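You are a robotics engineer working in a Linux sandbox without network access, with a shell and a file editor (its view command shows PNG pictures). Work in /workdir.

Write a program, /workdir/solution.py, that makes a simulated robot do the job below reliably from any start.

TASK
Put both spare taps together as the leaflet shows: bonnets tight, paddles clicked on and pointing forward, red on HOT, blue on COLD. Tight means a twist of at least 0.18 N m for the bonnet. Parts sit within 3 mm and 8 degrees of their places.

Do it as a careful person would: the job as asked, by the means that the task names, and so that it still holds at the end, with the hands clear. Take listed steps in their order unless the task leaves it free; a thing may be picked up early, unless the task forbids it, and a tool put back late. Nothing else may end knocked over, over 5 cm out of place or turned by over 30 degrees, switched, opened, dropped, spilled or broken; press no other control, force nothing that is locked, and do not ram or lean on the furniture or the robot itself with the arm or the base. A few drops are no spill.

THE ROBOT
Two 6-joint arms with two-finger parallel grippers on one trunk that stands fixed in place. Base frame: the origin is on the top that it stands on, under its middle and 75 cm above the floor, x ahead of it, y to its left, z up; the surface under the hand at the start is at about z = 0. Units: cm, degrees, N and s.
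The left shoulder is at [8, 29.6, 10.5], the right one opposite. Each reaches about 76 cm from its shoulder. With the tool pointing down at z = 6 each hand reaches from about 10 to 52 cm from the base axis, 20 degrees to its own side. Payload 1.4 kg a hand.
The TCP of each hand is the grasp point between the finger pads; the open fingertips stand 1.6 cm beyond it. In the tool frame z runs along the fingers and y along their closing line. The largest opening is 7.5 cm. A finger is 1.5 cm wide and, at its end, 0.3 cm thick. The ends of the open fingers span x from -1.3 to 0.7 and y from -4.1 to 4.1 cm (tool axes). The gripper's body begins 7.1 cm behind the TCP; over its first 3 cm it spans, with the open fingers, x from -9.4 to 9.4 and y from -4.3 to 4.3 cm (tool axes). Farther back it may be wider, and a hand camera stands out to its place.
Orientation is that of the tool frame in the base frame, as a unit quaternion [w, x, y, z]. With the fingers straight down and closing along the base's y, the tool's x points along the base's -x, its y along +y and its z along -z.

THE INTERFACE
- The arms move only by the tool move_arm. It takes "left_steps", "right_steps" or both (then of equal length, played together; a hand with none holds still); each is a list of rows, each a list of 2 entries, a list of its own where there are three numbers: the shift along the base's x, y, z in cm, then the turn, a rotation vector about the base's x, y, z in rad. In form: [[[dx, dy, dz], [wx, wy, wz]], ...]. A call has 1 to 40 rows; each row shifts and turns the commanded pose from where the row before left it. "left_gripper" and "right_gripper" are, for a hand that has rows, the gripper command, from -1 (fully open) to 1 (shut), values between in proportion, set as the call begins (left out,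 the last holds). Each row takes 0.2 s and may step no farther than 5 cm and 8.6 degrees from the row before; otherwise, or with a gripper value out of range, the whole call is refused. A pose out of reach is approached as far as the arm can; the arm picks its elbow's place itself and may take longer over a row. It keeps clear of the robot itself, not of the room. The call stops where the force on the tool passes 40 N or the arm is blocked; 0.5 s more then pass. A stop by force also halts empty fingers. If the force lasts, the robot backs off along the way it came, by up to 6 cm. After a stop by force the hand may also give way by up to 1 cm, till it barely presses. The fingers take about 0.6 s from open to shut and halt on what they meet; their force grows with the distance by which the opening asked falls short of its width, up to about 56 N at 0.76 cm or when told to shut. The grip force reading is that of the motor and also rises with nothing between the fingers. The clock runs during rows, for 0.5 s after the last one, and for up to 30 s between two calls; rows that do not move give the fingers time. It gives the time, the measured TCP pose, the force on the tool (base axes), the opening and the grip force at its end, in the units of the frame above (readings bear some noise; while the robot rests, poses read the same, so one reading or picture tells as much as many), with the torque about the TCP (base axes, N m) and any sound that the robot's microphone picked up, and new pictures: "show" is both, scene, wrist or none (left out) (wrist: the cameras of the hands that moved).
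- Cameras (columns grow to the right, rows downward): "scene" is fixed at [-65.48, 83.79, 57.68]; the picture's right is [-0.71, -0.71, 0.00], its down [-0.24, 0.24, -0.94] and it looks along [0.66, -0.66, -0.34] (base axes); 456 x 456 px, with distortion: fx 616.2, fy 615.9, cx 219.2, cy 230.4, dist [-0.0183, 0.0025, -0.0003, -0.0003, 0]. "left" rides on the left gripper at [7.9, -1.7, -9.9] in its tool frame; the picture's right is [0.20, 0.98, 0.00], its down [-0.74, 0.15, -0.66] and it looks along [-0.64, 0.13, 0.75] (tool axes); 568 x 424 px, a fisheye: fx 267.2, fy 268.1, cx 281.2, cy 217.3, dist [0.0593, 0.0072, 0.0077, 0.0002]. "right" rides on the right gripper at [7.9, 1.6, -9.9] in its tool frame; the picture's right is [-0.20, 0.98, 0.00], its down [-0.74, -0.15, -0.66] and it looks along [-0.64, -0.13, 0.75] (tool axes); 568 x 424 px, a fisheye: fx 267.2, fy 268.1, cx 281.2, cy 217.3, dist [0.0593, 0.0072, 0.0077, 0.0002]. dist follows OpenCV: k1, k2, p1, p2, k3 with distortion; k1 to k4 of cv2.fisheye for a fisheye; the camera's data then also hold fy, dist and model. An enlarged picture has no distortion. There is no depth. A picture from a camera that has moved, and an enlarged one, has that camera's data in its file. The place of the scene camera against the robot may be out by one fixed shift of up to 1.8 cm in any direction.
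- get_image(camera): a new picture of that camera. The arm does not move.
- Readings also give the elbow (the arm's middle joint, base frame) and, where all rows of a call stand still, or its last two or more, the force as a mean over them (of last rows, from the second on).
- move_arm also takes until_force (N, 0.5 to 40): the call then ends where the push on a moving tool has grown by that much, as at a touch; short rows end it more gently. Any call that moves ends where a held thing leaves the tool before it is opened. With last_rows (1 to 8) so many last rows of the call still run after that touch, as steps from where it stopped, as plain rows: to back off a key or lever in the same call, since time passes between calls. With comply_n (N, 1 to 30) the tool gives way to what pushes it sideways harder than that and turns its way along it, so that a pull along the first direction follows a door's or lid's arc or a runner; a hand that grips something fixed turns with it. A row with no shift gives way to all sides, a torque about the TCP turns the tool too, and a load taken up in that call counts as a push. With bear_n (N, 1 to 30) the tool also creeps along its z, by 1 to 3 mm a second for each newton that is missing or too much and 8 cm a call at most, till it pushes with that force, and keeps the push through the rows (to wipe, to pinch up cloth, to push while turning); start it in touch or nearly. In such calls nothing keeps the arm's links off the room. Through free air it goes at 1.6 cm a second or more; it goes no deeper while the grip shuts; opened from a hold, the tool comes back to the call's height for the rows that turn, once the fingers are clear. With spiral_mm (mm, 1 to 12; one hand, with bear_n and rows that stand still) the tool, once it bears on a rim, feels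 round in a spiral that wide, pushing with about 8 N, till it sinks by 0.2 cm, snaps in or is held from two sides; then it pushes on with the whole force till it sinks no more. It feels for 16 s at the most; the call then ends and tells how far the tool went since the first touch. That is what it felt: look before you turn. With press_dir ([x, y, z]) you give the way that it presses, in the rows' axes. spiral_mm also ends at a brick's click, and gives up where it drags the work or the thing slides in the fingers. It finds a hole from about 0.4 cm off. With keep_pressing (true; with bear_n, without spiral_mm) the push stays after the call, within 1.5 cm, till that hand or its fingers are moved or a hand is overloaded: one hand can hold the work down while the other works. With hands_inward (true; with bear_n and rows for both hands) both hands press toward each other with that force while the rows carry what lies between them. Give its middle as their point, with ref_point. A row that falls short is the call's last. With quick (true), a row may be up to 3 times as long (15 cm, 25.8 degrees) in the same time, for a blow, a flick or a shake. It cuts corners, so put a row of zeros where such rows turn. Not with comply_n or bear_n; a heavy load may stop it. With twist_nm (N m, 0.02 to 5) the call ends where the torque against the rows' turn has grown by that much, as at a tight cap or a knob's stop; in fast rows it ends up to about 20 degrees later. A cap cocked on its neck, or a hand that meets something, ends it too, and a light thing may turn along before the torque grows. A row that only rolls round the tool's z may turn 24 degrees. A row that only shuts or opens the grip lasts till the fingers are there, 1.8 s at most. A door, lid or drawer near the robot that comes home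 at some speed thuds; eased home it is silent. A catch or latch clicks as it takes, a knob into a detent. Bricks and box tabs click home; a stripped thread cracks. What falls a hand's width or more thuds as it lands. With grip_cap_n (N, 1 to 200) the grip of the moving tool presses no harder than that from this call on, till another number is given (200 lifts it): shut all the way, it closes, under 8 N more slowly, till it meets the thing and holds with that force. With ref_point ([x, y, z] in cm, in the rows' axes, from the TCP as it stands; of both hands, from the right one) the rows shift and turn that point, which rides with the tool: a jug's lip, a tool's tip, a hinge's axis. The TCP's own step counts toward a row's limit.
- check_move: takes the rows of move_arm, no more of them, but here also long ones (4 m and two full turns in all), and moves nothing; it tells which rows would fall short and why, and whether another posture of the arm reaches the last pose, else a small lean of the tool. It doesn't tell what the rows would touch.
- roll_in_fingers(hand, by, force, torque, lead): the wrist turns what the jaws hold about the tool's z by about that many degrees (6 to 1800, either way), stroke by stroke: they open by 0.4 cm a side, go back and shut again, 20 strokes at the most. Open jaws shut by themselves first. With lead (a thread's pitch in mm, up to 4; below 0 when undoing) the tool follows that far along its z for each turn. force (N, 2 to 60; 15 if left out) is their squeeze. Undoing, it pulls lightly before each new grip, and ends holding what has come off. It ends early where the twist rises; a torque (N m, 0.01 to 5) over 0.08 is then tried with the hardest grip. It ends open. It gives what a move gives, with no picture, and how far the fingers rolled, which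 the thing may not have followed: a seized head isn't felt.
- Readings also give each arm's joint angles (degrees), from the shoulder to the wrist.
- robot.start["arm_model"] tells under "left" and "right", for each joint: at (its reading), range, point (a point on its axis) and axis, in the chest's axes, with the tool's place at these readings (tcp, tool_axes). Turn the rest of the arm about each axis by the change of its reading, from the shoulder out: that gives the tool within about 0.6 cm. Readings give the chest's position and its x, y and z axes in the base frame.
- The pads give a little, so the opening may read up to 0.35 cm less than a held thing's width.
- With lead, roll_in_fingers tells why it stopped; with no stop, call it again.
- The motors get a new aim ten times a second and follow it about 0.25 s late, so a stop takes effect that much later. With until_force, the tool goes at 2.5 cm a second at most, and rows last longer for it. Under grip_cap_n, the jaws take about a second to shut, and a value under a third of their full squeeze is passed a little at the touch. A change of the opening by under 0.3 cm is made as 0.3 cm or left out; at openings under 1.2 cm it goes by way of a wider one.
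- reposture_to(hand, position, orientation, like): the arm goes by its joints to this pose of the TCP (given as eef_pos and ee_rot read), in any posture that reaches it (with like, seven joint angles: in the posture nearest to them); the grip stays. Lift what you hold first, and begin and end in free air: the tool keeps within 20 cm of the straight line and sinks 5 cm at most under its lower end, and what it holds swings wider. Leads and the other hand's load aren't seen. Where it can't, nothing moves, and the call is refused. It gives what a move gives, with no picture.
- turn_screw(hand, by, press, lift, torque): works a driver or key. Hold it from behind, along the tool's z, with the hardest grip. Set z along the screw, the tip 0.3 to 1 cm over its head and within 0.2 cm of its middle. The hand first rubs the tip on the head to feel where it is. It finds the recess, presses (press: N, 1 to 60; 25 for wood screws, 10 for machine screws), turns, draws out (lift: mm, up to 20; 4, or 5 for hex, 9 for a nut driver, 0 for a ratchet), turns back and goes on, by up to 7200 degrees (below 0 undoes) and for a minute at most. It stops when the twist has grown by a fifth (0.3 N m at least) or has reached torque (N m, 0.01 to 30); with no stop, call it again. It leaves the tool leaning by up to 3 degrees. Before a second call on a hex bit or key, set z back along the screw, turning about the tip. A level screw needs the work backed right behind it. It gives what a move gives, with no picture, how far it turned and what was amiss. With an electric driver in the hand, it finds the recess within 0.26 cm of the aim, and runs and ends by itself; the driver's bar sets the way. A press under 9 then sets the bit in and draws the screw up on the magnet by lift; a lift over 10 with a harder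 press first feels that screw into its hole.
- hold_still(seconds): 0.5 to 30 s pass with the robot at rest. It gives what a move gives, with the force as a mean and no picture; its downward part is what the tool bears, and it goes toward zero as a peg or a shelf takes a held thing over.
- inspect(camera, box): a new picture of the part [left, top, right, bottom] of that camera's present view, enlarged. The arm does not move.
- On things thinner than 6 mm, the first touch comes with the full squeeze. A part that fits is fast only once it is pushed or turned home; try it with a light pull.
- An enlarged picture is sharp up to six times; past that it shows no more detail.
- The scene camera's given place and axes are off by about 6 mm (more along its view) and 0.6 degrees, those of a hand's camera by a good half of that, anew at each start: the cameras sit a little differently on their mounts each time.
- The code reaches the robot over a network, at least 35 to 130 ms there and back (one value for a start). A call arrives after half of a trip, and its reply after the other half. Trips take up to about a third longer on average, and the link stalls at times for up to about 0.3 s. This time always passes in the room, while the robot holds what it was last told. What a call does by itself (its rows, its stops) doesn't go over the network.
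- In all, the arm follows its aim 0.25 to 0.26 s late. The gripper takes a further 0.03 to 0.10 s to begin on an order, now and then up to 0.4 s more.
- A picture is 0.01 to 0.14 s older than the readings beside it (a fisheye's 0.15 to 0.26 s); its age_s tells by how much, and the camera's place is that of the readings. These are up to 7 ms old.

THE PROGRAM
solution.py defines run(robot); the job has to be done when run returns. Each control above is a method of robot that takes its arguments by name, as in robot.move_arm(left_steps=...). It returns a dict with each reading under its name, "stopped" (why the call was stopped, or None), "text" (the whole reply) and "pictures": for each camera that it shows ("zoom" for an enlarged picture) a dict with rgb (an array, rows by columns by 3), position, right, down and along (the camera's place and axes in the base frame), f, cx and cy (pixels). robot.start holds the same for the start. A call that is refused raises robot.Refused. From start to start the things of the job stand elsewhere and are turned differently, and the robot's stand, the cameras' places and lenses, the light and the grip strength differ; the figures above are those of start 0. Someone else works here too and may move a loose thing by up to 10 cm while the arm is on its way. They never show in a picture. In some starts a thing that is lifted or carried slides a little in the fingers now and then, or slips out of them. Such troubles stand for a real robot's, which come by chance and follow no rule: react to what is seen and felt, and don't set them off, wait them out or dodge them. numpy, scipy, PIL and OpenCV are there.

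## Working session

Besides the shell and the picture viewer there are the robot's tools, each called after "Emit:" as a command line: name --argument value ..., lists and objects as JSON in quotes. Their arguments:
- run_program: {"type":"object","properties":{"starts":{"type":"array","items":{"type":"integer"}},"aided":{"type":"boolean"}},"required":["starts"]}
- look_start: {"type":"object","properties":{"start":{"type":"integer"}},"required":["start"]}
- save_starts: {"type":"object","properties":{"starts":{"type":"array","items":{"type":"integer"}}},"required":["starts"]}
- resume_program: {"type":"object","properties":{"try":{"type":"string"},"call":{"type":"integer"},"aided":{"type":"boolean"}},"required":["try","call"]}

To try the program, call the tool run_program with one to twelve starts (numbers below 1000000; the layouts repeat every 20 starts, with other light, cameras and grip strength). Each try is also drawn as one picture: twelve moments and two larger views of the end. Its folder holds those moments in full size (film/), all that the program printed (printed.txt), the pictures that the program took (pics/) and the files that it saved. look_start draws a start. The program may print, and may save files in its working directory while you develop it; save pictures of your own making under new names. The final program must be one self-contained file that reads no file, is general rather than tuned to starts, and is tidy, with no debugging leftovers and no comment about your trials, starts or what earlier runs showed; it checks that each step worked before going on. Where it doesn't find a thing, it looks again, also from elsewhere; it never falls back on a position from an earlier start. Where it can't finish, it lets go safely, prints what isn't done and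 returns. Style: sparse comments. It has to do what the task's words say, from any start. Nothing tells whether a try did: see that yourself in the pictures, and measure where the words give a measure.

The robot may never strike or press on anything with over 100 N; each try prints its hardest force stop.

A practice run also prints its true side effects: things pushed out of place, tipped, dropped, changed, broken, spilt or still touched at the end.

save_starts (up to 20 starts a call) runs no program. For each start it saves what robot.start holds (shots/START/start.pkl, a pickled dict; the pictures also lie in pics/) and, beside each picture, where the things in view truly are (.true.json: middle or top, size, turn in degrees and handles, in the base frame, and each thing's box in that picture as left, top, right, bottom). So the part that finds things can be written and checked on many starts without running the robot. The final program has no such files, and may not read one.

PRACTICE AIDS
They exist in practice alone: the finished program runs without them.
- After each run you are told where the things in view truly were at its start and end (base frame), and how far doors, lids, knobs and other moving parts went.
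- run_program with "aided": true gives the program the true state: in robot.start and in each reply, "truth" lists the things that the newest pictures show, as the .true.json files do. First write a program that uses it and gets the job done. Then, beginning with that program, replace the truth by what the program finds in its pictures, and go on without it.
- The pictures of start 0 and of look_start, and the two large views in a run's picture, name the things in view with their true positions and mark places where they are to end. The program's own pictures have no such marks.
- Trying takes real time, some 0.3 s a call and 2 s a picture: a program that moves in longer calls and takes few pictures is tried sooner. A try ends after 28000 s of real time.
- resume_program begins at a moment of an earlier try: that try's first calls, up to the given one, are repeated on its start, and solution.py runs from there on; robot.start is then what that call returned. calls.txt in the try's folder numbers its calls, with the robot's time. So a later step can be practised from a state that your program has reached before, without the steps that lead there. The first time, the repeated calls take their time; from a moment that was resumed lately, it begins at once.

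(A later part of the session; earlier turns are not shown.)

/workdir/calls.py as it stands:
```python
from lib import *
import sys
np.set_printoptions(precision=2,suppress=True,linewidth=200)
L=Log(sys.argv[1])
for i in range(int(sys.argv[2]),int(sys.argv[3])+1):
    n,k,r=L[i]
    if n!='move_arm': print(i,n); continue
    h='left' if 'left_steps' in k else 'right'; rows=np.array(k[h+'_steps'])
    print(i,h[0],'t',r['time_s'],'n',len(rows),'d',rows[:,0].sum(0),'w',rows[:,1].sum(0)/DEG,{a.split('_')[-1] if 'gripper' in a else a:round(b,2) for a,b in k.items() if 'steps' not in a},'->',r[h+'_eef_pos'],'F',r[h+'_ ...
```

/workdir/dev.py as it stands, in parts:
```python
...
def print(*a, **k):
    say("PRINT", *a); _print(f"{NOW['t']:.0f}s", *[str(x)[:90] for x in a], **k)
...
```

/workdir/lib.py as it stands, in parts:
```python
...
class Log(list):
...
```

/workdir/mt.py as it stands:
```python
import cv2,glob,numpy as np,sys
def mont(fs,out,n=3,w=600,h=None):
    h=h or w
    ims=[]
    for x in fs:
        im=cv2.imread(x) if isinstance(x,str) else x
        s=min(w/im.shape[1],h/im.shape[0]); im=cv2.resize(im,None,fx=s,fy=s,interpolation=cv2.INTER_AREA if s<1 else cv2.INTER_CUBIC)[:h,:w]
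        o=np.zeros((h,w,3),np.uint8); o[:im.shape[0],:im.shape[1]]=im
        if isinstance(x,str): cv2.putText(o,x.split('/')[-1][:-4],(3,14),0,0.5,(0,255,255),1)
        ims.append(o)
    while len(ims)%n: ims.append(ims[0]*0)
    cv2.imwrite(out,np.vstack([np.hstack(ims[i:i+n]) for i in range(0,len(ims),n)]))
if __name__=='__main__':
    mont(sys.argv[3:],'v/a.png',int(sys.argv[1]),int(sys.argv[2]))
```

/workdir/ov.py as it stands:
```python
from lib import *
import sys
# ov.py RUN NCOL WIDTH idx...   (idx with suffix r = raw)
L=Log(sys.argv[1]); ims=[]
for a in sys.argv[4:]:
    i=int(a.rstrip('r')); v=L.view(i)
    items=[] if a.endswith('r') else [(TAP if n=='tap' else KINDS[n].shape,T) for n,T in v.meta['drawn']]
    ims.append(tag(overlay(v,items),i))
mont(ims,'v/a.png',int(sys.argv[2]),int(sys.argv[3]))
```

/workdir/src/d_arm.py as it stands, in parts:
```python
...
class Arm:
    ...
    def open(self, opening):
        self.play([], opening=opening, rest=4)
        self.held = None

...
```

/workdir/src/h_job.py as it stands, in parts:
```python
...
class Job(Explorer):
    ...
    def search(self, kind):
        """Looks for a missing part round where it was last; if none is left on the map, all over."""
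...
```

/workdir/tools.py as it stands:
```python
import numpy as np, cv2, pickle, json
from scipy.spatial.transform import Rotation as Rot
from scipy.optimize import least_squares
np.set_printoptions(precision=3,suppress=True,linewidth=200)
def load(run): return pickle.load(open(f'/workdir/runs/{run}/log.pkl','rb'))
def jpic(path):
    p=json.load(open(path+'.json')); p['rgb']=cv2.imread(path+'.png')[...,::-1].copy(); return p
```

```bash
cd /workdir && grep -n "PRINT" runs/020_start231/trace.txt; awk 'NR>=28 && NR<=135' runs/020_start231/trace.txt | cut -c1-220
```

```text
61:[77 c77 100s] PRINT the seal cup did not go onto the COLD tap; trying again
82:[99 c99 130s] PRINT the left arm fell short; trying again
92:[108 c108 148s] PRINT the left arm fell short; trying again
167:[284 c284 304s] PRINT the valve stem did not go onto the HOT tap; trying again
181:[300 c300 352s] PRINT the valve stem did not go onto the HOT tap; trying again
389:[580 c580 903s] PRINT both taps are put together
390:[580 c580 903s] PRINT real 1920 cpu 113 calls 580
[46 c46 67s]   map valve stem [ 30.99 -23.66   2.67] lean 0 yaw 0 sc 0.80 trust 37
[46 c46 67s]   map seal cup [ 17.52 -15.84   1.54] lean 0 yaw -0 sc 0.90 trust 198
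[46 c46 67s]   map spring [19.76 -9.74  1.19] lean 0 yaw 0 sc 0.76 trust 68
[46 c46 67s]   map seal cup [ 24.16 -23.77   1.53] lean 0 yaw 0 sc 0.85 trust 100
[46 c46 67s]   map bonnet [ 29.88 -13.51   1.89] lean 0 yaw -0 sc 0.85 trust 143
[46 c46 67s] ==== insist fit ['seal cup']
[48 c48 67s]  choose right cost 0.6 G [ 24.16 -23.77   3.23] yaw 19 pitch -0  seal cup [ 24.16 -23.77   1.53] lean 0 yaw 0 sc 0.85
[51 c51 73s]   board 51 right True 0.91 154 moved mm/deg [0.99 0.24 0.58] [-0.27  0.1  -0.19]
[52 c52 73s]   sight 52 seal cup 0.86; red paddle 0.78; valve stem 0.77
[52 c52 73s]   relocate 52 seal cup [ 24.22 -23.73   1.48] lean 0 yaw -0 sc 0.86 [ 0.63  0.48 -0.47]
[52 c52 73s]   relocate 52 valve stem [ 31.01 -23.57   2.75] lean 0 yaw 0 sc 0.77 [0.16 0.83 0.76]
[53 c53 73s]   relocate 53 seal cup [ 24.25 -23.71   1.49] lean 0 yaw -0 sc 0.89 [ 0.32  0.16 -0.13]
[54 c54 73s]  choose right cost 0.6 G [ 24.25 -23.71   3.18] yaw 19 pitch -0  seal cup [ 24.25 -23.71   1.49] lean 0 yaw -0 sc 0.86
[56 c56 78s]   relocate 56 seal cup [ 24.3  -23.74   1.47] lean 0 yaw -0 sc 0.90 [ 0.49 -0.26 -0.2 ]
[57 c57 80s]   lower left 0.05 z 3.22 F [-0.1, 0.3, 0.9]
[58 c58 83s]   close 1.41 9.70 F [-0.4, 0.1, 0.0]
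[59 c59 83s]   held 59 True 0.80 open 1.41 mid [-0.02 -0.02  1.61] moved [-0.01 -0.19 -0.52] [ 0.92 -0.39  0.27]
[60 c60 85s]  insert right cost 0.9 G [28.26 -3.58  8.97] yaw 50 pitch -0 COLD
[63 c63 89s]   board 63 right True 0.93 203 moved mm/deg [ 0.09 -0.84 -0.46] [ 0.1  -0.08  0.15]
[64 c64 89s]   held 64 True 0.68 open 1.41 mid [-0.02 -0.02  1.62] moved [-0.03  0.01  0.05] [-0.11  0.03 -0.04]
[64 c64 89s]   tap 64 COLD moved [ 0.22  0.42 -0.07] part [ 3.2  -1.88 93.68] lean [-0.78 -0.14]
[68 c68 93s]   held 68 True 0.69 open 1.41 mid [-0.01 -0.02  1.61] moved [ 0.07 -0.   -0.05] [-0.04 -0.03 -0.06]
[68 c68 93s]   tap 68 COLD moved [ 0.19  0.53 -0.04] part [-0.28  0.83 74.83] lean [ 0.05 -0.06]
[70 c70 95s]   held 70 True 0.68 open 1.41 mid [-0.01 -0.01  1.6 ] moved [ 0.01  0.03 -0.1 ] [ 0.01 -0.04  0.08]
[70 c70 95s]   tap 70 COLD moved [ 0.5  -0.7   0.35] part [-0.44  0.82 74.07] lean [-0.03 -0.24]
[72 c72 96s]   held 72 True 0.71 open 1.41 mid [-0.01 -0.01  1.6 ] moved [ 0.06  0.01 -0.05] [-0.02  0.02 -0.16]
[72 c72 96s]   tap 72 COLD moved [ 0.45 -0.67 -0.06] part [-0.22  1.07 75.94] lean [-0.07 -0.39]
[74 c74 97s]   held 74 True 0.69 open 1.41 mid [-0.01 -0.01  1.61] moved [-0.05 -0.    0.07] [-0.03  0.   -0.01]
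[74 c74 97s]   tap 74 COLD moved [-0.41  0.43 -0.07] part [ 0.24  0.18 76.14] lean [-0.14  0.05]
[75 c75 98s]   stop/heard: stopped in row 2 (right hand): the force on the tool changed by as muc None
[76 c76 100s]   stop/heard: stopped in row 1 (right hand): the force on the tool changed by as muc None
[76 c76 100s]   lower left 0.61 z 9.43 F [-0.4, -0.6, 0.4]
[77 c77 100s]   held 77 True 0.64 open 1.39 mid [ 0.07 -0.02  1.53] moved [ 0.76 -0.02 -0.75] [ 0.42  6.86 -0.04]
[77 c77 100s] PRINT the seal cup did not go onto the COLD tap; trying again
[77 c77 100s]  recover
[79 c79 104s]  insert right cost 1.9 G [28.2  -3.66  8.88] yaw 49 pitch 6 COLD
[81 c81 105s]   board 81 right True 0.93 208 moved mm/deg [0.51 1.16 0.04] [ 0.19  0.17 -0.23]
[82 c82 105s]   held 82 True 0.66 open 1.41 mid [ 0.03 -0.02  1.58] moved [-0.35 -0.04  0.49] [-0.24 -0.15  0.04]
[82 c82 105s]   tap 82 COLD moved [ 0.27  0.39 -0.16] part [-1.43 -1.35 89.26] lean [0.43 0.49]
[85 c85 108s]   held 85 True 0.65 open 1.39 mid [ 0.04 -0.02  1.57] moved [ 0.06 -0.01 -0.11] [ 0.08 -0.02  0.04]
[85 c85 108s]   tap 85 COLD moved [-0.32  0.55 -0.12] part [ 0.35 -0.09 74.98] lean [-0.16  0.01]
[86 c86 110s]   stop/heard: stopped in row 2 (right hand): the force on the tool changed by as muc None
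[86 c86 110s]   lower left 0.03 z 8.91 F [0.3, -0.2, -0.2]
[87 c87 110s]   held 87 True 0.57 open 1.41 mid [ 0.08 -0.01  1.53] moved [ 0.41  0.08 -0.43] [ 0.04  0.67 -0.05]
[90 c90 113s]   tap 90 COLD moved [-0.48  0.71 -0.53] part None lean None
[90 c90 113s]   on_tap 90 (array([-0.04, -0.1 ,  4.81]), 0.81, 'lean', 1, 'yaw', -0.0)
[90 c90 113s] ==== insist fit ['seal cup']
[93 c93 113s]  choose left cost 2.7 G [ 17.52 -15.85   3.23] yaw -151 pitch -0  seal cup [ 17.52 -15.84   1.54] lean 0 yaw -0 sc 0.90
[96 c96 128s]   board 96 left True 0.93 123 moved mm/deg [ 1.77 -0.32  0.88] [0.28 0.   0.25]
[97 c97 128s]   sight 97 seal cup 0.83; red paddle 0.84
[97 c97 128s]   relocate 97 seal cup [ 17.48 -15.98   1.59] lean 0 yaw 0 sc 0.83 [-0.46 -1.32  0.52]
[97 c97 128s]   relocate 97 red paddle [ 18.72 -23.37   0.93] lean 170 yaw -88 sc 0.69 [-1.7  -2.75 -0.01]
[98 c98 128s]   relocate 98 seal cup [ 17.48 -15.98   1.64] lean 0 yaw 0 sc 0.87 [ 0.   -0.05  0.53]
[98 c98 128s]  choose left cost 2.7 G [ 17.47 -15.98   3.34] yaw -151 pitch -0  seal cup [ 17.48 -15.98   1.64] lean 0 yaw 0 sc 0.83
[99 c99 130s] PRINT the left arm fell short; trying again
[99 c99 130s]  recover
[101 c101 131s]  choose left cost 3.5 G [ 17.47 -15.98   3.34] yaw -1 pitch -0  seal cup [ 17.48 -15.98   1.64] lean 0 yaw 0 sc 0.83
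[103 c103 138s]   board 103 left True 0.94 190 moved mm/deg [ 0.59  1.65 -0.21] [ 0.3  -0.09  0.37]
[104 c104 138s]   sight 104 seal cup 0.88; spring 0.64
[104 c104 138s]   relocate 104 seal cup [ 17.56 -15.82   1.54] lean 0 yaw 0 sc 0.88 [ 0.85  1.63 -1.07]
[104 c104 138s]   relocate 104 spring [19.82 -9.72  1.18] lean 0 yaw 0 sc 0.64 [ 0.57  0.12 -0.08]
[105 c105 138s]   relocate 105 seal cup [ 17.57 -15.81   1.51] lean 0 yaw 0 sc 0.89 [ 0.11  0.07 -0.28]
[105 c105 138s]  choose left cost 2.9 G [ 17.57 -15.81   3.2 ] yaw -151 pitch -0  seal cup [ 17.57 -15.81   1.51] lean 0 yaw 0 sc 0.88
[107 c107 147s]   board 107 left True 0.94 118 moved mm/deg [0.63 0.56 1.11] [0.12 0.16 0.01]
[108 c108 148s] PRINT the left arm fell short; trying again
[108 c108 148s]  recover
[110 c110 149s]  choose left cost 3.2 G [ 17.57 -15.81   3.2 ] yaw 14 pitch -0  seal cup [ 17.57 -15.81   1.51] lean 0 yaw 0 sc 0.88
[112 c112 157s]   board 112 left True 0.92 189 moved mm/deg [ 0.3   0.68 -0.36] [ 0.24 -0.15  0.2 ]
[113 c113 157s]   sight 113 seal cup 0.87; spring 0.65
[113 c113 157s]   relocate 113 seal cup [ 17.56 -15.8    1.53] lean 0 yaw 0 sc 0.87 [-0.13  0.15  0.24]
[113 c113 157s]   relocate 113 spring [19.83 -9.69  1.17] lean 0 yaw 0 sc 0.65 [ 0.08  0.34 -0.09]
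[114 c114 157s]   relocate 114 seal cup [ 17.57 -15.8    1.51] lean 0 yaw 0 sc 0.90 [ 0.07 -0.04 -0.26]
[114 c114 157s]  choose left cost 4.0 G [ 17.57 -15.8    3.2 ] yaw -166 pitch -0  seal cup [ 17.57 -15.8    1.51] lean 0 yaw 0 sc 0.87
[116 c116 168s]   board 116 left True 0.94 130 moved mm/deg [0.16 0.44 0.03] [-0.08 -0.07  0.2 ]
[118 c118 169s]   relocate 118 seal cup [ 17.48 -15.86   1.65] lean 0 yaw 0 sc 0.88 [-0.9  -0.61  1.49]
[119 c119 171s]   lower left 0.07 z 3.42 F [0.5, -1.6, -0.5]
[121 c121 175s]   close 1.56 5.40 F [-0.4, 0.9, -0.1]
[122 c122 175s]   held 122 True 0.75 open 1.56 mid [ 0.1  -0.    1.67] moved [ 0.97 -0.    0.56] [-0.59 -0.12 -0.27]
[123 c123 177s]  insert left cost 0.5 G [28.44  6.39  9.03] yaw -32 pitch -0 HOT
[125 c125 184s]   board 125 left True 0.94 218 moved mm/deg [-0.61 -0.78 -0.11] [-0.18  0.04  0.22]
[126 c126 184s]   held 126 True 0.80 open 1.56 mid [ 0.11 -0.    1.65] moved [ 0.12 -0.02 -0.24] [ 0.07 -0.05 -0.01]
[126 c126 184s]   tap 126 HOT moved [ 0.6   0.28 -0.13] part [-1.41 -0.39 90.44] lean [-0.07 -0.28]
[129 c129 186s]   held 129 True 0.82 open 1.56 mid [ 0.11 -0.    1.65] moved [ 0.03  0.01 -0.01] [ 0.01  0.03 -0.03]
[129 c129 186s]   tap 129 HOT moved [-0.75 -0.28 -0.13] part [ 0.35 -0.18 74.21] lean [ 0.01 -0.04]
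[130 c130 188s]   lower left -0.10 z 8.72 F [0.3, -2.5, 0.9]
[131 c131 188s]   held 131 True 0.78 open 1.56 mid [ 0.1  -0.    1.67] moved [-0.08 -0.    0.2 ] [-0.03  0.17 -0.  ]
[134 c134 191s]   tap 134 HOT moved [-0.04  0.08 -0.11] part None lean None
[134 c134 191s]   on_tap 134 (array([-0.01,  0.02,  4.73]), 0.76, 'lean', 0, 'yaw', -0.0)
[134 c134 191s] ==== insist fit ['valve stem']
[165 c165 191s]  choose right cost 1.0 G [ 31.01 -23.57   4.83] yaw 74 pitch -0  valve stem [ 31.01 -23.57   2.75] lean 0 yaw -0 sc 0.77
[170 c170 203s]   board 170 right True 0.90 154 moved mm/deg [-0.15  0.02 -0.71] [-0.11 -0.22  0.22]
[171 c171 203s]   sight 171 valve stem 0.87
[171 c171 203s]   relocate 171 valve stem [ 30.9  -23.56   2.8 ] lean 0 yaw -0 sc 0.86 [-1.12  0.09  0.5 ]
[172 c172 203s]   relocate 172 valve stem [ 30.89 -23.59   2.88] lean 0 yaw -0 sc 0.85 [-0.23 -0.4   1.26]
[172 c172 203s]  choose right cost 1.0 G [ 30.89 -23.58   4.96] yaw 74 pitch -0  valve stem [ 30.89 -23.59   2.88] lean 0 yaw -0 sc 0.87
[174 c174 206s]   relocate 174 valve stem [ 30.93 -23.58   2.88] lean 0 yaw -0 sc 0.79 [0.4  0.06 0.04]
[175 c175 207s]   lower left -0.05 z 4.91 F [1.1, -0.4, 0.7]
[176 c176 210s]   close 0.49 18.10 F [0.7, 0.9, 0.5]
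[177 c177 210s]   held 177 True 0.78 open 0.49 mid [-0.02 -0.    1.94] moved [-0.83 -0.02  0.34] [-0.21 -1.88 -0.01]
[178 c178 212s]  insert right cost 0.9 G [28.26 -3.52  9.7 ] yaw 79 pitch -2 COLD
[180 c180 216s]   board 180 right True 0.92 190 moved mm/deg [-0.14 -0.32  0.2 ] [ 0.03 -0.15  0.03]
[181 c181 216s]   held 181 True 0.64 open 0.51 mid [-0.   -0.    1.93] moved [ 0.16 -0.02 -0.09] [0.04 0.04 0.  ]
[181 c181 216s]   tap 181 COLD moved [ 0.05  0.35 -0.07] part [ 0.35  0.62 85.8 ] lean [-0.03 -0.2 ]
[185 c185 221s]   held 185 True 0.57 open 0.51 mid [-0.02 -0.01  1.96] moved [-0.19 -0.02  0.33] [-0.01 -0.26 -0.  ]
[185 c185 221s]   tap 185 COLD moved [ 0.7  -0.49 -0.06] part [ 0.04  1.15 73.15] lean [ 0.   -0.39]
[187 c187 223s]   held 187 True 0.64 open 0.51 mid [-0.01 -0.01  1.92] moved [ 0.17 -0.   -0.38] [-0.05  0.42 -0.01]
[187 c187 223s]   tap 187 COLD moved [-0.18 -0.16  0.17] part [ 0.95  0.76 74.32] lean [-0.17  0.19]
[189 c189 224s]   held 189 True 0.60 open 0.51 mid [-0.03 -0.01  1.97] moved [-0.22 -0.01  0.46] [ 0.05 -0.34  0.  ]
```

```bash
cd /workdir && awk 'NR>=136 && NR<=200' runs/020_start231/trace.txt | cut -c1-200; python3 calls.py 020_start231 99 99 200; python3 calls.py 020_start231 108 108 200; python3 - <<'E'
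from lib import *
L=Log('020_start231')
for i in (99,108): print(L[i][2]['text'][:900])
E
```

```text
[189 c189 224s]   tap 189 COLD moved [0.34 0.45 0.  ] part [ 0.35  0.13 73.85] lean [-0.29 -0.13]
[190 c190 226s]   stop/heard: stopped in row 2 (right hand): the force on the tool changed by as muc None
[191 c191 227s]   stop/heard: stopped in row 1 (right hand): the force on the tool changed by as muc None
[191 c191 227s]   lower left 1.37 z 10.90 F [-0.2, -1.3, -0.5]
[192 c192 232s]   stop/heard: stopped in row 3 (right hand): it sank and bears again, or is held fro None
[193 c193 232s]   held 193 True 0.67 open 0.51 mid [-0.03 -0.    1.96] moved [ 0.02  0.02 -0.08] [ 0.14 -0.37  0.01]
[196 c196 235s]   tap 196 COLD moved [ 0.21  0.06 -0.02] part None lean None
[196 c196 235s]   on_tap 196 (array([0.02, 0.02, 5.67]), 0.85, 'lean', 2, 'yaw', -0.0)
[196 c196 235s] ==== insist fit ['valve stem']
[227 c227 235s]  choose left cost 2.8 G [17.6  29.43  4.87] yaw 27 pitch -15  valve stem [17.45 29.36  2.79] lean 0 yaw 0 sc 0.83
[231 c231 245s]   board 231 left True 0.91 78 moved mm/deg [-2.07 -0.66  0.13] [-0.06  0.14 -0.14]
[232 c232 245s]   sight 232 valve stem 0.79
[232 c232 245s]   relocate 232 valve stem [17.37 29.35  2.87] lean 0 yaw -0 sc 0.79 [-0.75 -0.04  0.81]
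[233 c233 245s]   relocate 233 valve stem [17.36 29.34  2.93] lean 0 yaw -0 sc 0.79 [-0.12 -0.17  0.59]
[263 c263 245s]  choose left cost 2.8 G [17.52 29.42  5.01] yaw 27 pitch -15  valve stem [17.36 29.34  2.93] lean 0 yaw -0 sc 0.79
[265 c265 249s]   relocate 265 valve stem [17.38 29.3   2.97] lean 0 yaw 0 sc 0.76 [ 0.15 -0.37  0.36]
[266 c266 251s]   lower left -0.07 z 4.98 F [0.2, 1.3, -0.2]
[267 c267 254s]   close 0.49 18.20 F [-0.3, 0.8, -0.1]
[268 c268 254s]   held 268 True 0.76 open 0.49 mid [-0.4  -0.02  2.02] moved [-0.8  -0.18  0.19] [ 0.14 -0.71  0.1 ]
[269 c269 256s]  insert left cost 0.8 G [28.35  6.27  9.82] yaw -92 pitch -16 HOT
[272 c272 262s]   board 272 left True 0.94 187 moved mm/deg [-0.75  1.19  0.49] [-0.23 -0.09 -0.46]
[273 c273 262s]   held 273 True 0.72 open 0.49 mid [-0.34 -0.02  2.01] moved [ 0.59  0.03 -0.13] [ 0.03 -0.21 -0.01]
[273 c273 262s]   tap 273 HOT moved [ 0.62 -0.17 -0.14] part [ 4.91 -8.23 82.11] lean [-1.01  2.34]
[277 c277 266s]   held 277 True 0.81 open 0.49 mid [-0.33 -0.02  1.99] moved [ 0.14 -0.01 -0.13] [ 0.13 -0.12  0.03]
[277 c277 266s]   tap 277 HOT moved [ 0.07 -0.05 -0.29] part [ 0.57 -0.12 74.33] lean [ 0.1  -0.05]
[279 c279 267s]   held 279 True 0.79 open 0.49 mid [-0.33 -0.02  2.  ] moved [-0.03 -0.    0.06] [ 0.03 -0.05  0.01]
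[279 c279 267s]   tap 279 HOT moved [-0.02 -0.01 -0.27] part [ 0.57 -0.24 74.24] lean [0.13 0.01]
[280 c280 269s]   stop/heard: stopped in row 2 (left hand): the force on the tool changed by as much None
[281 c281 270s]   stop/heard: stopped in row 1 (left hand): the force on the tool changed by as much None
[281 c281 270s]   lower left 1.48 z 11.03 F [0.6, -1.4, 1.9]
[284 c284 304s]   held 284 True 0.71 open 0.53 mid [-0.21 -0.01  1.96] moved [ 1.21  0.07 -0.39] [-0.41 -0.74 -0.11]
[284 c284 304s] PRINT the valve stem did not go onto the HOT tap; trying again
[284 c284 304s]  recover
[286 c286 308s]  insert left cost 1.1 G [28.25  6.08  9.7 ] yaw -107 pitch -17 HOT
[288 c288 310s]   board 288 left True 0.93 171 moved mm/deg [-1.92  1.3   0.96] [-0.09 -0.01 -0.37]
[289 c289 310s]   held 289 True 0.63 open 0.53 mid [-0.15 -0.02  1.82] moved [ 0.58 -0.12 -1.45] [-0.07 -1.18 -0.04]
[289 c289 310s]   tap 289 HOT moved [ 0.77 -0.27 -0.3 ] part [-1.89 -2.42 90.41] lean [0.31 1.21]
[293 c293 315s]   held 293 True 0.68 open 0.53 mid [-0.13 -0.03  1.82] moved [ 0.27 -0.07  0.07] [ 0.01  0.64 -0.02]
[293 c293 315s]   tap 293 HOT moved [ 1.2  -0.04 -0.4 ] part [-0.78  1.09 73.11] lean [-0.19 -1.14]
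[295 c295 316s]   held 295 True 0.66 open 0.53 mid [-0.12 -0.03  1.82] moved [ 0.02 -0.   -0.04] [-0.01 -0.04 -0.  ]
[295 c295 316s]   tap 295 HOT moved [ 0.24  0.31 -0.32] part [-0.   -0.55 74.2 ] lean [-0.21  0.42]
[296 c296 318s]   stop/heard: stopped in row 2 (left hand): the force on the tool changed by as much None
[297 c297 318s]   stop/heard: stopped in row 1 (left hand): the force on the tool changed by as much None
[297 c297 318s]   lower left 1.34 z 10.65 F [-0.7, 1.5, -0.6]
[300 c300 352s]   held 300 True 0.74 open 0.53 mid [-0.15 -0.03  1.83] moved [-0.31 -0.02  0.15] [-0.21  0.08 -0.06]
[300 c300 352s] PRINT the valve stem did not go onto the HOT tap; trying again
[300 c300 352s]  recover
[302 c302 355s]  insert left cost 1.7 G [28.17  6.07  9.56] yaw -122 pitch -17 HOT
[304 c304 357s]   board 304 left True 0.91 169 moved mm/deg [-2.4   0.76  0.88] [ 0.12  0.09 -0.1 ]
[305 c305 357s]   held 305 True 0.65 open 0.53 mid [-0.09 -0.03  1.67] moved [ 0.67  0.02 -1.63] [-0.17 -1.56 -0.03]
[305 c305 357s]   tap 305 HOT moved [ 0.76 -0.45 -0.22] part [-3.72 -0.17 91.97] lean [1.27 1.3 ]
[307 c307 360s]   held 307 True 0.69 open 0.53 mid [-0.08 -0.04  1.69] moved [ 0.08 -0.07  0.21] [-0.1  -0.6  -0.06]
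[307 c307 360s]   tap 307 HOT moved [-0.44 -0.3  -0.88] part [ 0.18 -0.81 75.33] lean [0.32 0.83]
[309 c309 362s]   held 309 True 0.69 open 0.53 mid [-0.07 -0.03  1.65] moved [ 0.09  0.02 -0.4 ] [-0.03  0.35 -0.  ]
[309 c309 362s]   tap 309 HOT moved [-0.12 -0.18 -0.6 ] part [ 0.97  0.5  74.83] lean [-0.55 -0.23]
[311 c311 363s]   held 311 True 0.66 open 0.53 mid [-0.05 -0.04  1.66] moved [ 0.25 -0.03  0.12] [-0.14 -1.07 -0.05]
[311 c311 363s]   tap 311 HOT moved [ 0.68  0.51 -0.65] part [-0.04 -1.25 74.34] lean [0.42 0.95]
[313 c313 364s]   held 313 True 0.67 open 0.53 mid [-0.01 -0.03  1.59] moved [ 0.37  0.04 -0.79] [ 0.18 -0.04  0.12]
[313 c313 364s]   tap 313 HOT moved [-0.52 -0.39 -0.41] part [-0.77  0.55 74.42] lean [ 0.41 -0.11]
[314 c314 366s]   stop/heard: stopped in row 2 (left hand): the force on the tool changed by as much None
[315 c315 367s]   stop/heard: stopped in row 1 (left hand): the force on the tool changed by as much None
[315 c315 367s]   lower left 1.47 z 10.48 F [-0.5, 1.5, 0.3]
[316 c316 378s]   stop/heard: stopped in row 3 (left hand): it sank and bears again, or is held from None
[317 c317 378s]   held 317 True 0.60 open 0.53 mid [ 0.06 -0.03  1.25] moved [ 0.67  0.   -3.35] [ 0.38 -2.44  0.28]
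[320 c320 382s]   tap 320 HOT moved [ 2.05 -0.05 -0.21] part None lean None
99 l t 129.9 n 4 d [-0.17 -0.52 -2.73] w [-0.15  0.09 -0.  ] {} -> [15.64, -17.76, 9.46] F [-0.2, -0.7, 0.7] M [-0.01, 0.02, 0.06] o 2.99 0.0  
108 l t 148.3 n 3 d [ 0.18 -0.52 -2.26] w [-0.15 -0.41 -2.48] {} -> [15.35, -17.58, 9.0] F [0.8, -2.7, 0.1] M [-0.04, 0.0, 0.01] o 2.99 0.0  
time_s: 129.9
left_eef_pos: [15.64, -17.76, 9.46]
left_ee_rot: [0.063, 0.968, 0.242, 0.0]
left_contact_force: [-0.2, -0.7, 0.7]
left_wrist_torque: [-0.01, 0.02, 0.06]
left_opening: 2.99
left_finger_force: 0.0
left_joint angles: [83.7, 52.0, 0.0, 36.4, 84.4, 90.9, -68.3]
left_elbow: [8.5, 7.3, 26.8]
left hand out of reach, approached as far as the arm can: row 1 (row 1: the arm would meet the other arm; short by 0.8 cm and 0.0 degrees)
right_eef_pos: [26.83, -33.2, 14.53]
right_ee_rot: [-0.018, 0.054, 0.998, 0.014]
right_contact_force: [-0.8, -0.2, 0.6]
right_wrist_torque: [0.01, -0.03, 0.01]
right_opening: 3.01
right_finger_force: 0.1
right_joint angles: [-9.2, -1.7, 0.0, 102.1, 81.8, 88.6, -3.0]
right_elbow: [7.2, -30.2, 36.91]
left joints allow a turn about the tool's z of: [40.0, 0.0]
chest position: [-0.02, 0.02, 10.5]
chest axes: [[1.0, 0.0, 0.0], [0.0, 1.0, 0.0], [0.0, 0.0, 1.0]]
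time_s: 148.3
left_eef_pos: [15.35, -17.58, 9.0]
left_ee_rot: [0.063, 0.963, 0.263, -0.004]
left_contact_force: [0.8, -2.7, 0.1]
left_wrist_torque: [-0.04, 0.0, 0.01]
left_opening: 2.99
left_finger_force: 0.0
left_joint angles: [83.9, 51.4, 0.0, 38.6, 82.9, 90.8, -65.5]
left_elbow: [8.39, 7.5, 27.0]
left hand out of reach, approached as far as the arm can: row 1 (row 1: the arm would meet the other arm; short by 1.2 cm and 3.0 degrees)
right_eef_pos: [26.83, -33.2, 14.53]
right_ee_rot: [-0.018, 0.054, 0.998, 0.014]
right_contact_force: [-0.4, 0.9, 1.1]
right_wrist_torque: [0.0, -0.02, 0.01]
right_opening: 3.01
right_finger_force: 0.0
right_joint angles: [-9.3, -1.7, 0.0, 102.1, 81.9, 88.6, -3.0]
right_elbow: [7.2, -30.2, 36.91]
left joints allow a turn about the tool's z of: [50.0, 0.0]
chest position: [-0.02, 0.02, 10.5]
chest axes: [[1.0, 0.0, 0.0], [0.0, 1.0, 0.0], [0.0, 0.0, 1.0]]
```

```bash
cd /workdir && cat t46.py; python3 - <<'E'
import re,glob
for f in sorted(glob.glob('/workdir/runs/02[0]*/trace.txt')+glob.glob('/workdir/runs/019*/trace.txt')):
    kind=None; out=[]; cur=None
    for l in open(f):
        m=re.search(r"insist fit \['(.*)'\]",l)
        if m: kind=m[1]
        if kind!='valve stem': continue
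        if ' insert ' in l: cur=[re.search(r'insert (\w)',l)[1]+' p'+re.search(r'pitch (\S+)',l)[1]]; out.append(cur)
        if cur is not None:
            if ' tap ' in l and 'part [' in l: last=re.search(r'part (\[.*?\])',l)[1]
            if 'lower left' in l: cur.append(last+' L'+re.search(r'left (\S+)',l)[1])
            if 'sank' in l: cur.append('SANK')
            if 'PRINT' in l: cur.append('FAIL')
            if 'on_tap' in l or 'PRINT' in l: cur=None
    print(f.split('/')[-2],*[' '.join(c)+';' for c in out])
E
```

```text
from lib import *
import sys
np.set_printoptions(precision=1,suppress=True,linewidth=200)
def tr(L,i):
    t=L[i][2].get('truth') or []
    if isinstance(t,dict): t=sum((v['things'] if isinstance(v,dict) else v for v in t.values()),[])
    return t
E={}
for run in sorted(sum((glob.glob('/workdir/runs/'+p+'*') for p in sys.argv[2:]),[])):
  L=Log(run); TR=truths(L); last=None
  for i in L.views():
    m=L[i][2]['view']; d=dict(m['drawn'])
    if not m['held']: continue
    k=m['held'][0]; K=KINDS[k]
    if k not in d: continue
    mid=apply(d[k],K.middle); R=tool_turn(yaw_of(m['tool']))
    if 'tap' in d:
        hy=next((x for x in tr(L,i) if x['name']=='tap holder'),TR['tap holder'][0])['centre']
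        c=min((x for x in tr(L,i) if x['name']==k),key=lambda x:norm(np.array(x['centre'])-mid),default=None)
        if c is None: continue
        ax=np.array([hy[0]-.215,hy[1]+5*(1 if d['tap'][1,3]>hy[1] else -1),0]); est=(mid-d['tap'][:3,3])@R*10; true=(np.array(c['centre'])-ax)@R*10
        last=(i,est,true,c['tilt'],m['held'][1],pitch_of(m['tool'])/DEG); E.setdefault(k[-6:],[]).append(est-true)
    elif last and i-last[0]<5:
        dT=inv(m['tool'])@d[k]
        if sys.argv[1] in k: print(run[-3:],last[0],'pitch %.0f'%last[5],'est',last[1][:2],'true',last[2][:2],'err',last[1]-last[2],'tilt',last[3],'-> turned %.0f'%(rotvec(dT[:3,:3]@last[4][:3,:3].T)[1]/DEG),'stops',sum(bool(L[j][2].get('stopped')) for j in range(last[0],i)))
        last=None
for k,e in E.items(): print(k,len(e),np.mean(e,0),np.std(e,0))
019_start200
019_start201 r p-1 [ 0.27  0.18 73.08] L0.12; l p-1 [ 0.44 -0.46 73.5 ] L0.14;
019_start202 r p-0 [-0.49 -0.92 74.65] L0.14; l p15 [ 0.4  -0.48 73.99] L0.22;
019_start204 r p-0 [-0.27 -0.45 73.01] L0.16; l p-0 [ 0.04 -0.47 72.99] L0.10;
019_start206 r p-0 [-0.3   0.03 73.43] L0.19; l p-0 [ 0.07 -1.53 76.42] L0.20;
019_start212 r p-0 [-0.22  0.46 73.18] L0.21; l p14 [-0.56 -0.01 73.35] L0.26;
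019_start214 r p-0 [-0.04  0.4  73.84] L0.08; r p15 [ 0.63 -0.21 74.29] L0.19;
019_start218 l p-0 [-0.96 -0.29 74.06] L0.08; l p-0 [ 0.29 -0.69 75.02] L0.47;
020_start223 r p-1 [-0.15 -0.07 73.  ] L0.29; r p-1 [ 0.04  0.06 71.51] L0.21;
020_start225 r p-0 [-0.32  0.38 73.4 ] L0.43; l p-1 [-0.31  0.11 73.25] L0.18;
020_start227 l p15 [-0.45 -0.52 73.6 ] L1.27; r p-1 [ 0.12  0.33 73.74] L0.18;
020_start228 r p-1 [-0.08 -0.08 74.11] L0.11; l p15 [ 0.38 -1.05 74.7 ] L0.21;
020_start229 r p-1 [-0.14 -0.53 73.9 ] L0.18; l p-1 FAIL;
020_start230 l p-1 [-0.06  0.39 73.98] L0.20; r p-1 [-0.18  0.61 73.6 ] L0.20;
020_start231 r p-2 [ 0.35  0.13 73.85] L1.37 SANK; l p-16 [ 0.57 -0.24 74.24] L1.48 FAIL; l p-17 [-0.   -0.55 74.2 ] L1.34 FAIL; l p-17 [-0.77  0.55 74.42] L1.47 SANK;
020_start233 r p-1 [-0.07  0.44 73.89] L0.18; l p14 [-0.25  0.61 73.65] L1.28 SANK;
```

```bash
cd /workdir && timeout 200 python3 t46.py stem 020_start231 020_start227 020_start233 020_start225; python3 calls.py 020_start231 280 283 300;  python3 calls.py 020_start231 296 299 300; python3 calls.py 020_start231 314 316 300; rm -f v/a.png; python3 ov.py 020_start231 4 400 189 193 279 284 295 300 313 317
```

```text
225 128 pitch -0 est [-0.1  0.4] true [-0.9  0.5] err [ 0.8 -0.1 -2.5] tilt 0 -> turned -2 stops 1
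225 163 pitch -2 est [ 0.2 -0.2] true [-0.1  0.1] err [ 0.3 -0.3 -1.4] tilt 1 -> turned -0 stops 1
227 148 pitch 15 est [-0.1 -0.6] true [-0.8 -0.6] err [ 0.8 -0.  -1.7] tilt 0 -> turned 0 stops 2
227 182 pitch -1 est [-0.2  0. ] true [-0.1 -0.1] err [-0.1  0.2 -1.9] tilt 1 -> turned -0 stops 1
231 189 pitch -2 est [-0.1 -0.2] true [-0.  -0.1] err [-0.1 -0.1 -1. ] tilt 1 -> turned -1 stops 3
231 313 pitch -20 est [ 0.1 -0.8] true [-1.3 -0.2] err [ 1.4 -0.6 -2.5] tilt 9 -> turned -2 stops 3
233 125 pitch -1 est [-0.2  0.4] true [-0.7  0.7] err [ 0.5 -0.3 -1. ] tilt 1 -> turned -0 stops 1
233 153 pitch 14 est [0.5 0.1] true [-0.1  0.1] err [ 0.6  0.  -1.8] tilt 0 -> turned -2 stops 3
al cup 35 [-0.3 -0.1 -0.5] [0.4 0.3 0.4]
e stem 33 [ 0.6 -0.2 -1.6] [0.6 0.4 0.7]
spring 40 [-0.  -0.1  0.5] [0.9 0.3 1. ]
bonnet 19 [ 0.  -0.2 -0.1] [0.6 0.4 0.4]
paddle 6 [-0.2  0.1  0.8] [0.7 0.5 0.4]
280 l t 268.6 n 2 d [-0.06  0.01 -2.1 ] w [ 0.01 -0.08  0.24] {'until_force': 4} -> [27.01, 5.3, 11.32] F [0.1, -0.1, -0.5] M [0.0, 0.01, -0.03] o 0.49 18.7 row 2 (left hand): the force on the tool changed by as much as was asked; the commanded pose now lies on the row's line, as far along as the tool got 
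281 l t 269.6 n 1 d [ 0.19 -0.45 -1.56] w [-0.89 -0.28  0.11] {'until_force': 4} -> [26.97, 5.31, 11.22] F [0.6, -1.4, 1.9] M [-0.04, 0.06, -0.03] o 0.49 18.9 row 1 (left hand): the force on the tool changed by as much as was asked; the commanded pose now lies on the row's line, as far along as the tool got 
296 l t 317.5 n 2 d [ 0.02  0.03 -2.12] w [0.42 0.23 0.19] {'until_force': 4} -> [27.15, 4.94, 11.05] F [-0.9, 0.4, -0.1] M [0.01, -0.03, 0.0] o 0.53 16.3 row 2 (left hand): the force on the tool changed by as much as was asked; the commanded pose now lies on the row's line, as far along as the tool got 
297 l t 318.5 n 1 d [ 0.03 -0.19 -1.34] w [0.08 0.14 0.08] {'until_force': 4} -> [27.19, 4.97, 11.07] F [-0.7, 1.5, -0.6] M [0.05, 0.02, 0.01] o 0.53 16.6 row 1 (left hand): the force on the tool changed by as much as was asked; the commanded pose now lies on the row's line, as far along as the tool got 
314 l t 365.7 n 2 d [ 0.04 -0.04 -2.11] w [-0.09 -0.39 -0.05] {'until_force': 4} -> [26.9, 4.74, 11.19] F [-1.7, 0.8, 0.2] M [0.02, -0.01, -0.01] o 0.53 17.4 row 2 (left hand): the force on the tool changed by as much as was asked; the commanded pose now lies on the row's line, as far along as the tool got 
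315 l t 367.0 n 1 d [-0.11 -0.13 -1.63] w [-0.44  0.2   0.07] {'until_force': 4} -> [26.95, 4.77, 11.04] F [-0.5, 1.5, 0.3] M [-0.01, 0.04, 0.0] o 0.53 16.4 row 1 (left hand): the force on the tool changed by as much as was asked; the commanded pose now lies on the row's line, as far along as the tool got Traceback (most recent call last):
  File "/workdir/calls.py", line 9, in <module>
    print(i,h[0],'t',r['time_s'],'n',len(rows),'d',rows[:,0].sum(0),'w',rows[:,1].sum(0)/DEG,{a.split('_')[-1] if 'gripper' in a else a:round(b,2) for a,b in k.items() if 'steps' not in a},'->',r[h+'_eef_pos'],'F',r[h+'_contact_force'],'M',r[h+'_wrist_torque'],'o',r[h+'_opening'],r[h+'_finger_force'],(r['stopped'] or '')[11:int(sys.argv[4]) if len(sys.argv)>4 else 20],r.get('heard') or '')
                                                                                                                                        ~~~~~^^^^^
TypeError: type list doesn't define __round__ method
Traceback (most recent call last):
  File "/workdir/calls.py", line 9, in <module>
    print(i,h[0],'t',r['time_s'],'n',len(rows),'d',rows[:,0].sum(0),'w',rows[:,1].sum(0)/DEG,{a.split('_')[-1] if 'gripper' in a else a:round(b,2) for a,b in k.items() if 'steps' not in a},'->',r[h+'_eef_pos'],'F',r[h+'_contact_force'],'M',r[h+'_wrist_torque'],'o',r[h+'_opening'],r[h+'_finger_force'],(r['stopped'] or '')[11:int(sys.argv[4]) if len(sys.argv)>4 else 20],r.get('heard') or '')
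                                                                                                                                        ~~~~~^^^^^
TypeError: type list doesn't define __round__ method
Traceback (most recent call last):
  File "/workdir/calls.py", line 9, in <module>
    print(i,h[0],'t',r['time_s'],'n',len(rows),'d',rows[:,0].sum(0),'w',rows[:,1].sum(0)/DEG,{a.split('_')[-1] if 'gripper' in a else a:round(b,2) for a,b in k.items() if 'steps' not in a},'->',r[h+'_eef_pos'],'F',r[h+'_contact_force'],'M',r[h+'_wrist_torque'],'o',r[h+'_opening'],r[h+'_finger_force'],(r['stopped'] or '')[11:int(sys.argv[4]) if len(sys.argv)>4 else 20],r.get('heard') or '')
                                                                                                                                        ~~~~~^^^^^
TypeError: type list doesn't define __round__ method
```

View /workdir/v/a.png

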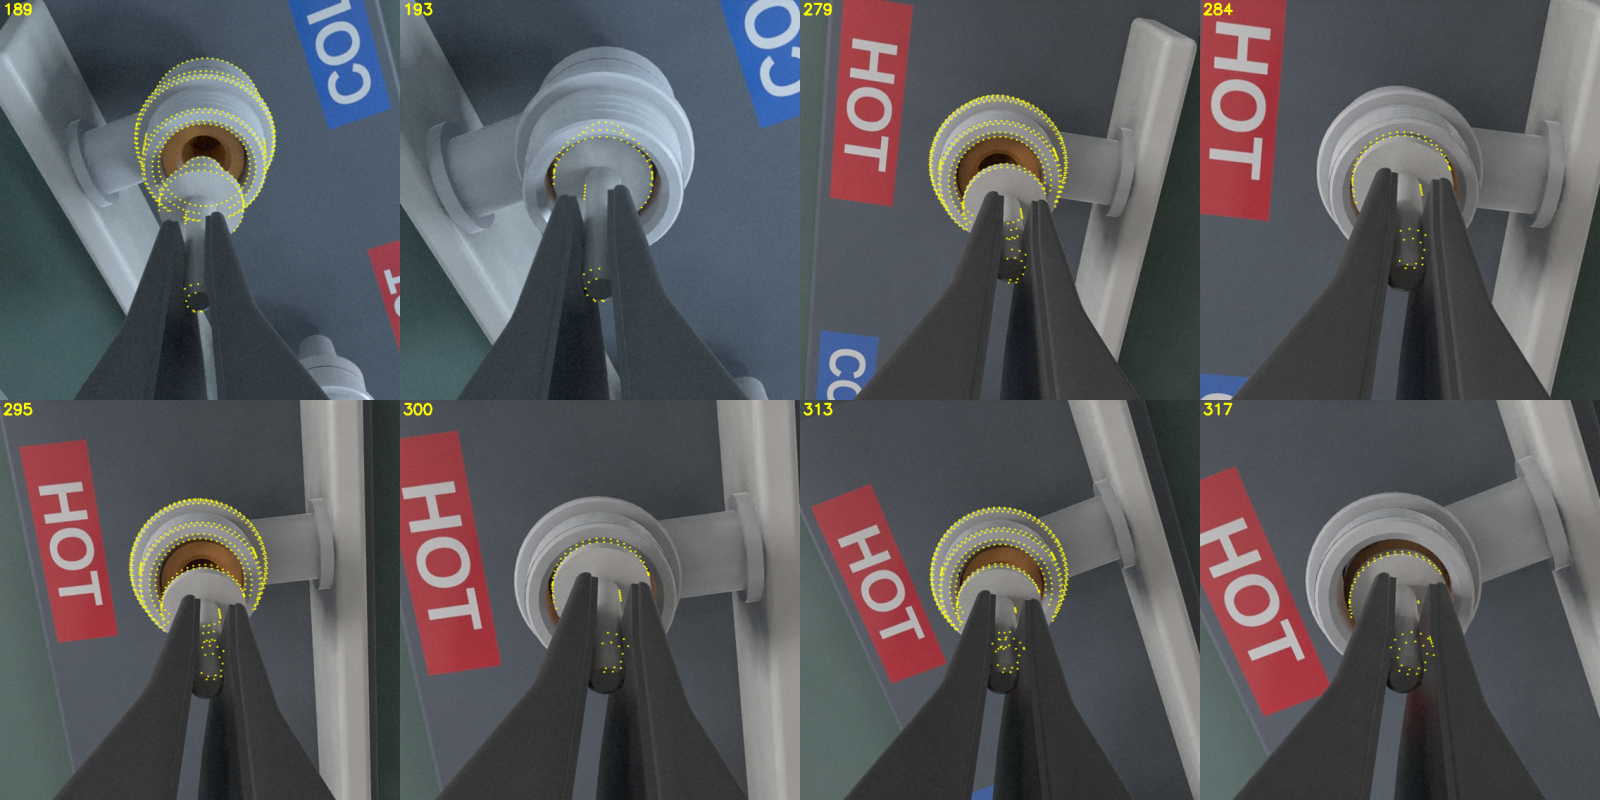

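```bash
cd /workdir && sed -i "s/:round(b,2) for/:np.round(b,2).tolist() for/" calls.py && python3 calls.py 020_start231 282 283 300;  python3 calls.py 020_start231 298 299 300; python3 calls.py 020_start231 316 316 300; python3 - <<'E'
from lib import *
L=Log('020_start231')
for i in (192,282,283,298,299,316): print(i,[l for l in L[i][2]['text'].split('\n') if not any(l.startswith(p) for p in('left_','right_','chest','time'))])
for i in (189,193,279,284,289,295,300,305,313,317,320): 
    t=L[i][2]['truth']; print(i,[(x['name'][:4],x['centre'],x['tilt']) for x in t if x['name'] in('valve stem','seal cup','tap holder')], np.round(L[i][2]['view']['tool'][:3,3],2))
E
```

```text
282 l t 286.7 n 3 d [0 0 0] w [0. 0. 0.] {'bear_n': 8, 'spiral_mm': 3.5, 'press_dir': [0, 0, -1]} -> [27.02, 5.08, 10.58] F [0.6, -1.8, 6.0] M [-0.03, 0.0, 0.01] o 0.49 15.7  
283 l t 303.5 n 3 d [0 0 0] w [0. 0. 0.] {'bear_n': 8, 'spiral_mm': 3.5, 'press_dir': [0, 0, -1]} -> [27.03, 5.3, 10.81] F [0.5, -5.2, 11.0] M [-0.07, 0.01, 0.01] o 0.53 16.6  
298 l t 335.7 n 3 d [0 0 0] w [0. 0. 0.] {'bear_n': 8, 'spiral_mm': 3.5, 'press_dir': [0, 0, -1]} -> [27.11, 4.87, 10.39] F [0.1, -2.3, 8.1] M [0.04, -0.02, 0.02] o 0.53 16.6  
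299 l t 352.4 n 3 d [0 0 0] w [0. 0. 0.] {'bear_n': 8, 'spiral_mm': 3.5, 'press_dir': [0, 0, -1]} -> [27.11, 4.92, 10.35] F [-0.1, -1.0, 9.3] M [0.02, -0.01, -0.02] o 0.53 16.6  
316 l t 377.7 n 3 d [0 0 0] w [0. 0. 0.] {'bear_n': 8, 'spiral_mm': 3.5, 'press_dir': [0, 0, -1]} -> [27.05, 4.64, 9.67] F [-1.6, -3.3, 4.8] M [-0.09, 0.06, -0.01] o 0.53 16.7 row 3 (left hand): it sank and bears again, or is held from two sides; the commanded pose is now the measured one 
192 ["right joints allow a turn about the tool's z of: [150.0, -90.0]", 'the right tool went since the first touch: [0.12, 0.19, -1.24]', 'stopped in row 3 (right hand): it sank and bears again, or is held from two sides; the commanded pose is now the measured one']
282 ["left joints allow a turn about the tool's z of: [80.0, -160.0]", 'the left tool went since the first touch: [0.11, -0.17, -0.31]']
283 ["left joints allow a turn about the tool's z of: [80.0, -160.0]", 'the left tool went since the first touch: [-0.06, 0.11, 0.13]']
298 ["left joints allow a turn about the tool's z of: [70.0, -170.0]", 'the left tool went since the first touch: [-0.02, 0.0, -0.26]']
299 ["left joints allow a turn about the tool's z of: [70.0, -170.0]", 'the left tool went since the first touch: [-0.03, -0.02, -0.03]']
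316 ["left joints allow a turn about the tool's z of: [60.0, -180.0]", 'the left tool went since the first touch: [0.11, -0.19, -1.18]', 'stopped in row 3 (left hand): it sank and bears again, or is held from two sides; the commanded pose is now the measured one']
189 [('seal', [28.3, 7.0, 5.7], 0), ('valv', [17.1, 29.9, 2.7], 0), ('seal', [28.3, -3.0, 5.7], 0), ('valv', [28.3, -3.0, 9.5], 1), ('tap ', [28.5, 2.0, 3.8], 0)] [28.36 -3.51 11.57]
193 [('seal', [28.3, 7.0, 5.7], 0), ('valv', [17.1, 29.9, 2.7], 0), ('seal', [28.3, -3.1, 5.6], 1), ('valv', [28.3, -3.0, 7.4], 1), ('tap ', [28.5, 2.0, 3.8], 0)] [28.35 -3.46  9.45]
279 [('seal', [28.3, 7.0, 5.7], 0), ('valv', [28.4, 6.9, 9.4], 1), ('seal', [28.3, -3.1, 5.7], 0), ('valv', [28.3, -3.0, 7.7], 0), ('tap ', [28.5, 2.0, 3.8], 0)] [28.47  6.15 11.62]
284 [('seal', [28.3, 7.1, 5.7], 4), ('valv', [28.1, 7.4, 8.9], 7), ('seal', [28.3, -3.0, 5.7], 0), ('valv', [28.3, -2.9, 7.7], 0), ('tap ', [28.5, 2.1, 3.8], 0)] [28.28  6.62 10.6 ]
289 [('seal', [28.3, 7.1, 5.7], 0), ('valv', [28.1, 6.8, 11.2], 6), ('seal', [28.3, -2.9, 5.7], 0), ('valv', [28.3, -2.9, 7.7], 0), ('tap ', [28.5, 2.1, 3.8], 0)] [28.16  5.84 13.01]
295 [('seal', [28.3, 7.1, 5.7], 0), ('valv', [28.3, 6.9, 9.6], 7), ('seal', [28.3, -2.9, 5.7], 0), ('valv', [28.3, -2.9, 7.7], 0), ('tap ', [28.5, 2.1, 3.8], 0)] [28.46  5.99 11.37]
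300 [('seal', [28.3, 7.2, 5.5], 4), ('valv', [28.3, 7.3, 8.4], 9), ('seal', [28.3, -2.9, 5.7], 0), ('valv', [28.3, -2.8, 7.7], 0), ('tap ', [28.5, 2.2, 3.8], 0)] [28.46  6.17  9.97]
305 [('seal', [28.3, 7.1, 5.7], 0), ('valv', [27.9, 7.1, 11.2], 6), ('seal', [28.3, -2.9, 5.7], 0), ('valv', [28.3, -2.8, 7.7], 0), ('tap ', [28.5, 2.2, 3.8], 0)] [27.94  6.04 13.01]
313 [('seal', [28.3, 7.1, 5.7], 0), ('valv', [28.2, 7.1, 9.4], 9), ('seal', [28.3, -2.9, 5.7], 0), ('valv', [28.3, -2.8, 7.7], 0), ('tap ', [28.5, 2.2, 3.8], 0)] [28.09  5.91 11.1 ]
317 [('seal', [28.4, 7.2, 5.5], 2), ('valv', [28.3, 7.0, 7.4], 9), ('seal', [28.3, -2.9, 5.7], 0), ('valv', [28.3, -2.8, 7.7], 0), ('tap ', [28.5, 2.2, 3.8], 0)] [28.4   5.87  9.17]
320 [('seal', [28.4, 7.2, 5.7], 0), ('valv', [28.4, 7.2, 7.7], 0), ('seal', [28.3, -2.9, 5.7], 0), ('valv', [28.3, -2.8, 7.7], 0), ('tap ', [28.5, 2.2, 3.8], 0)] [28.53  5.82 11.61]
```

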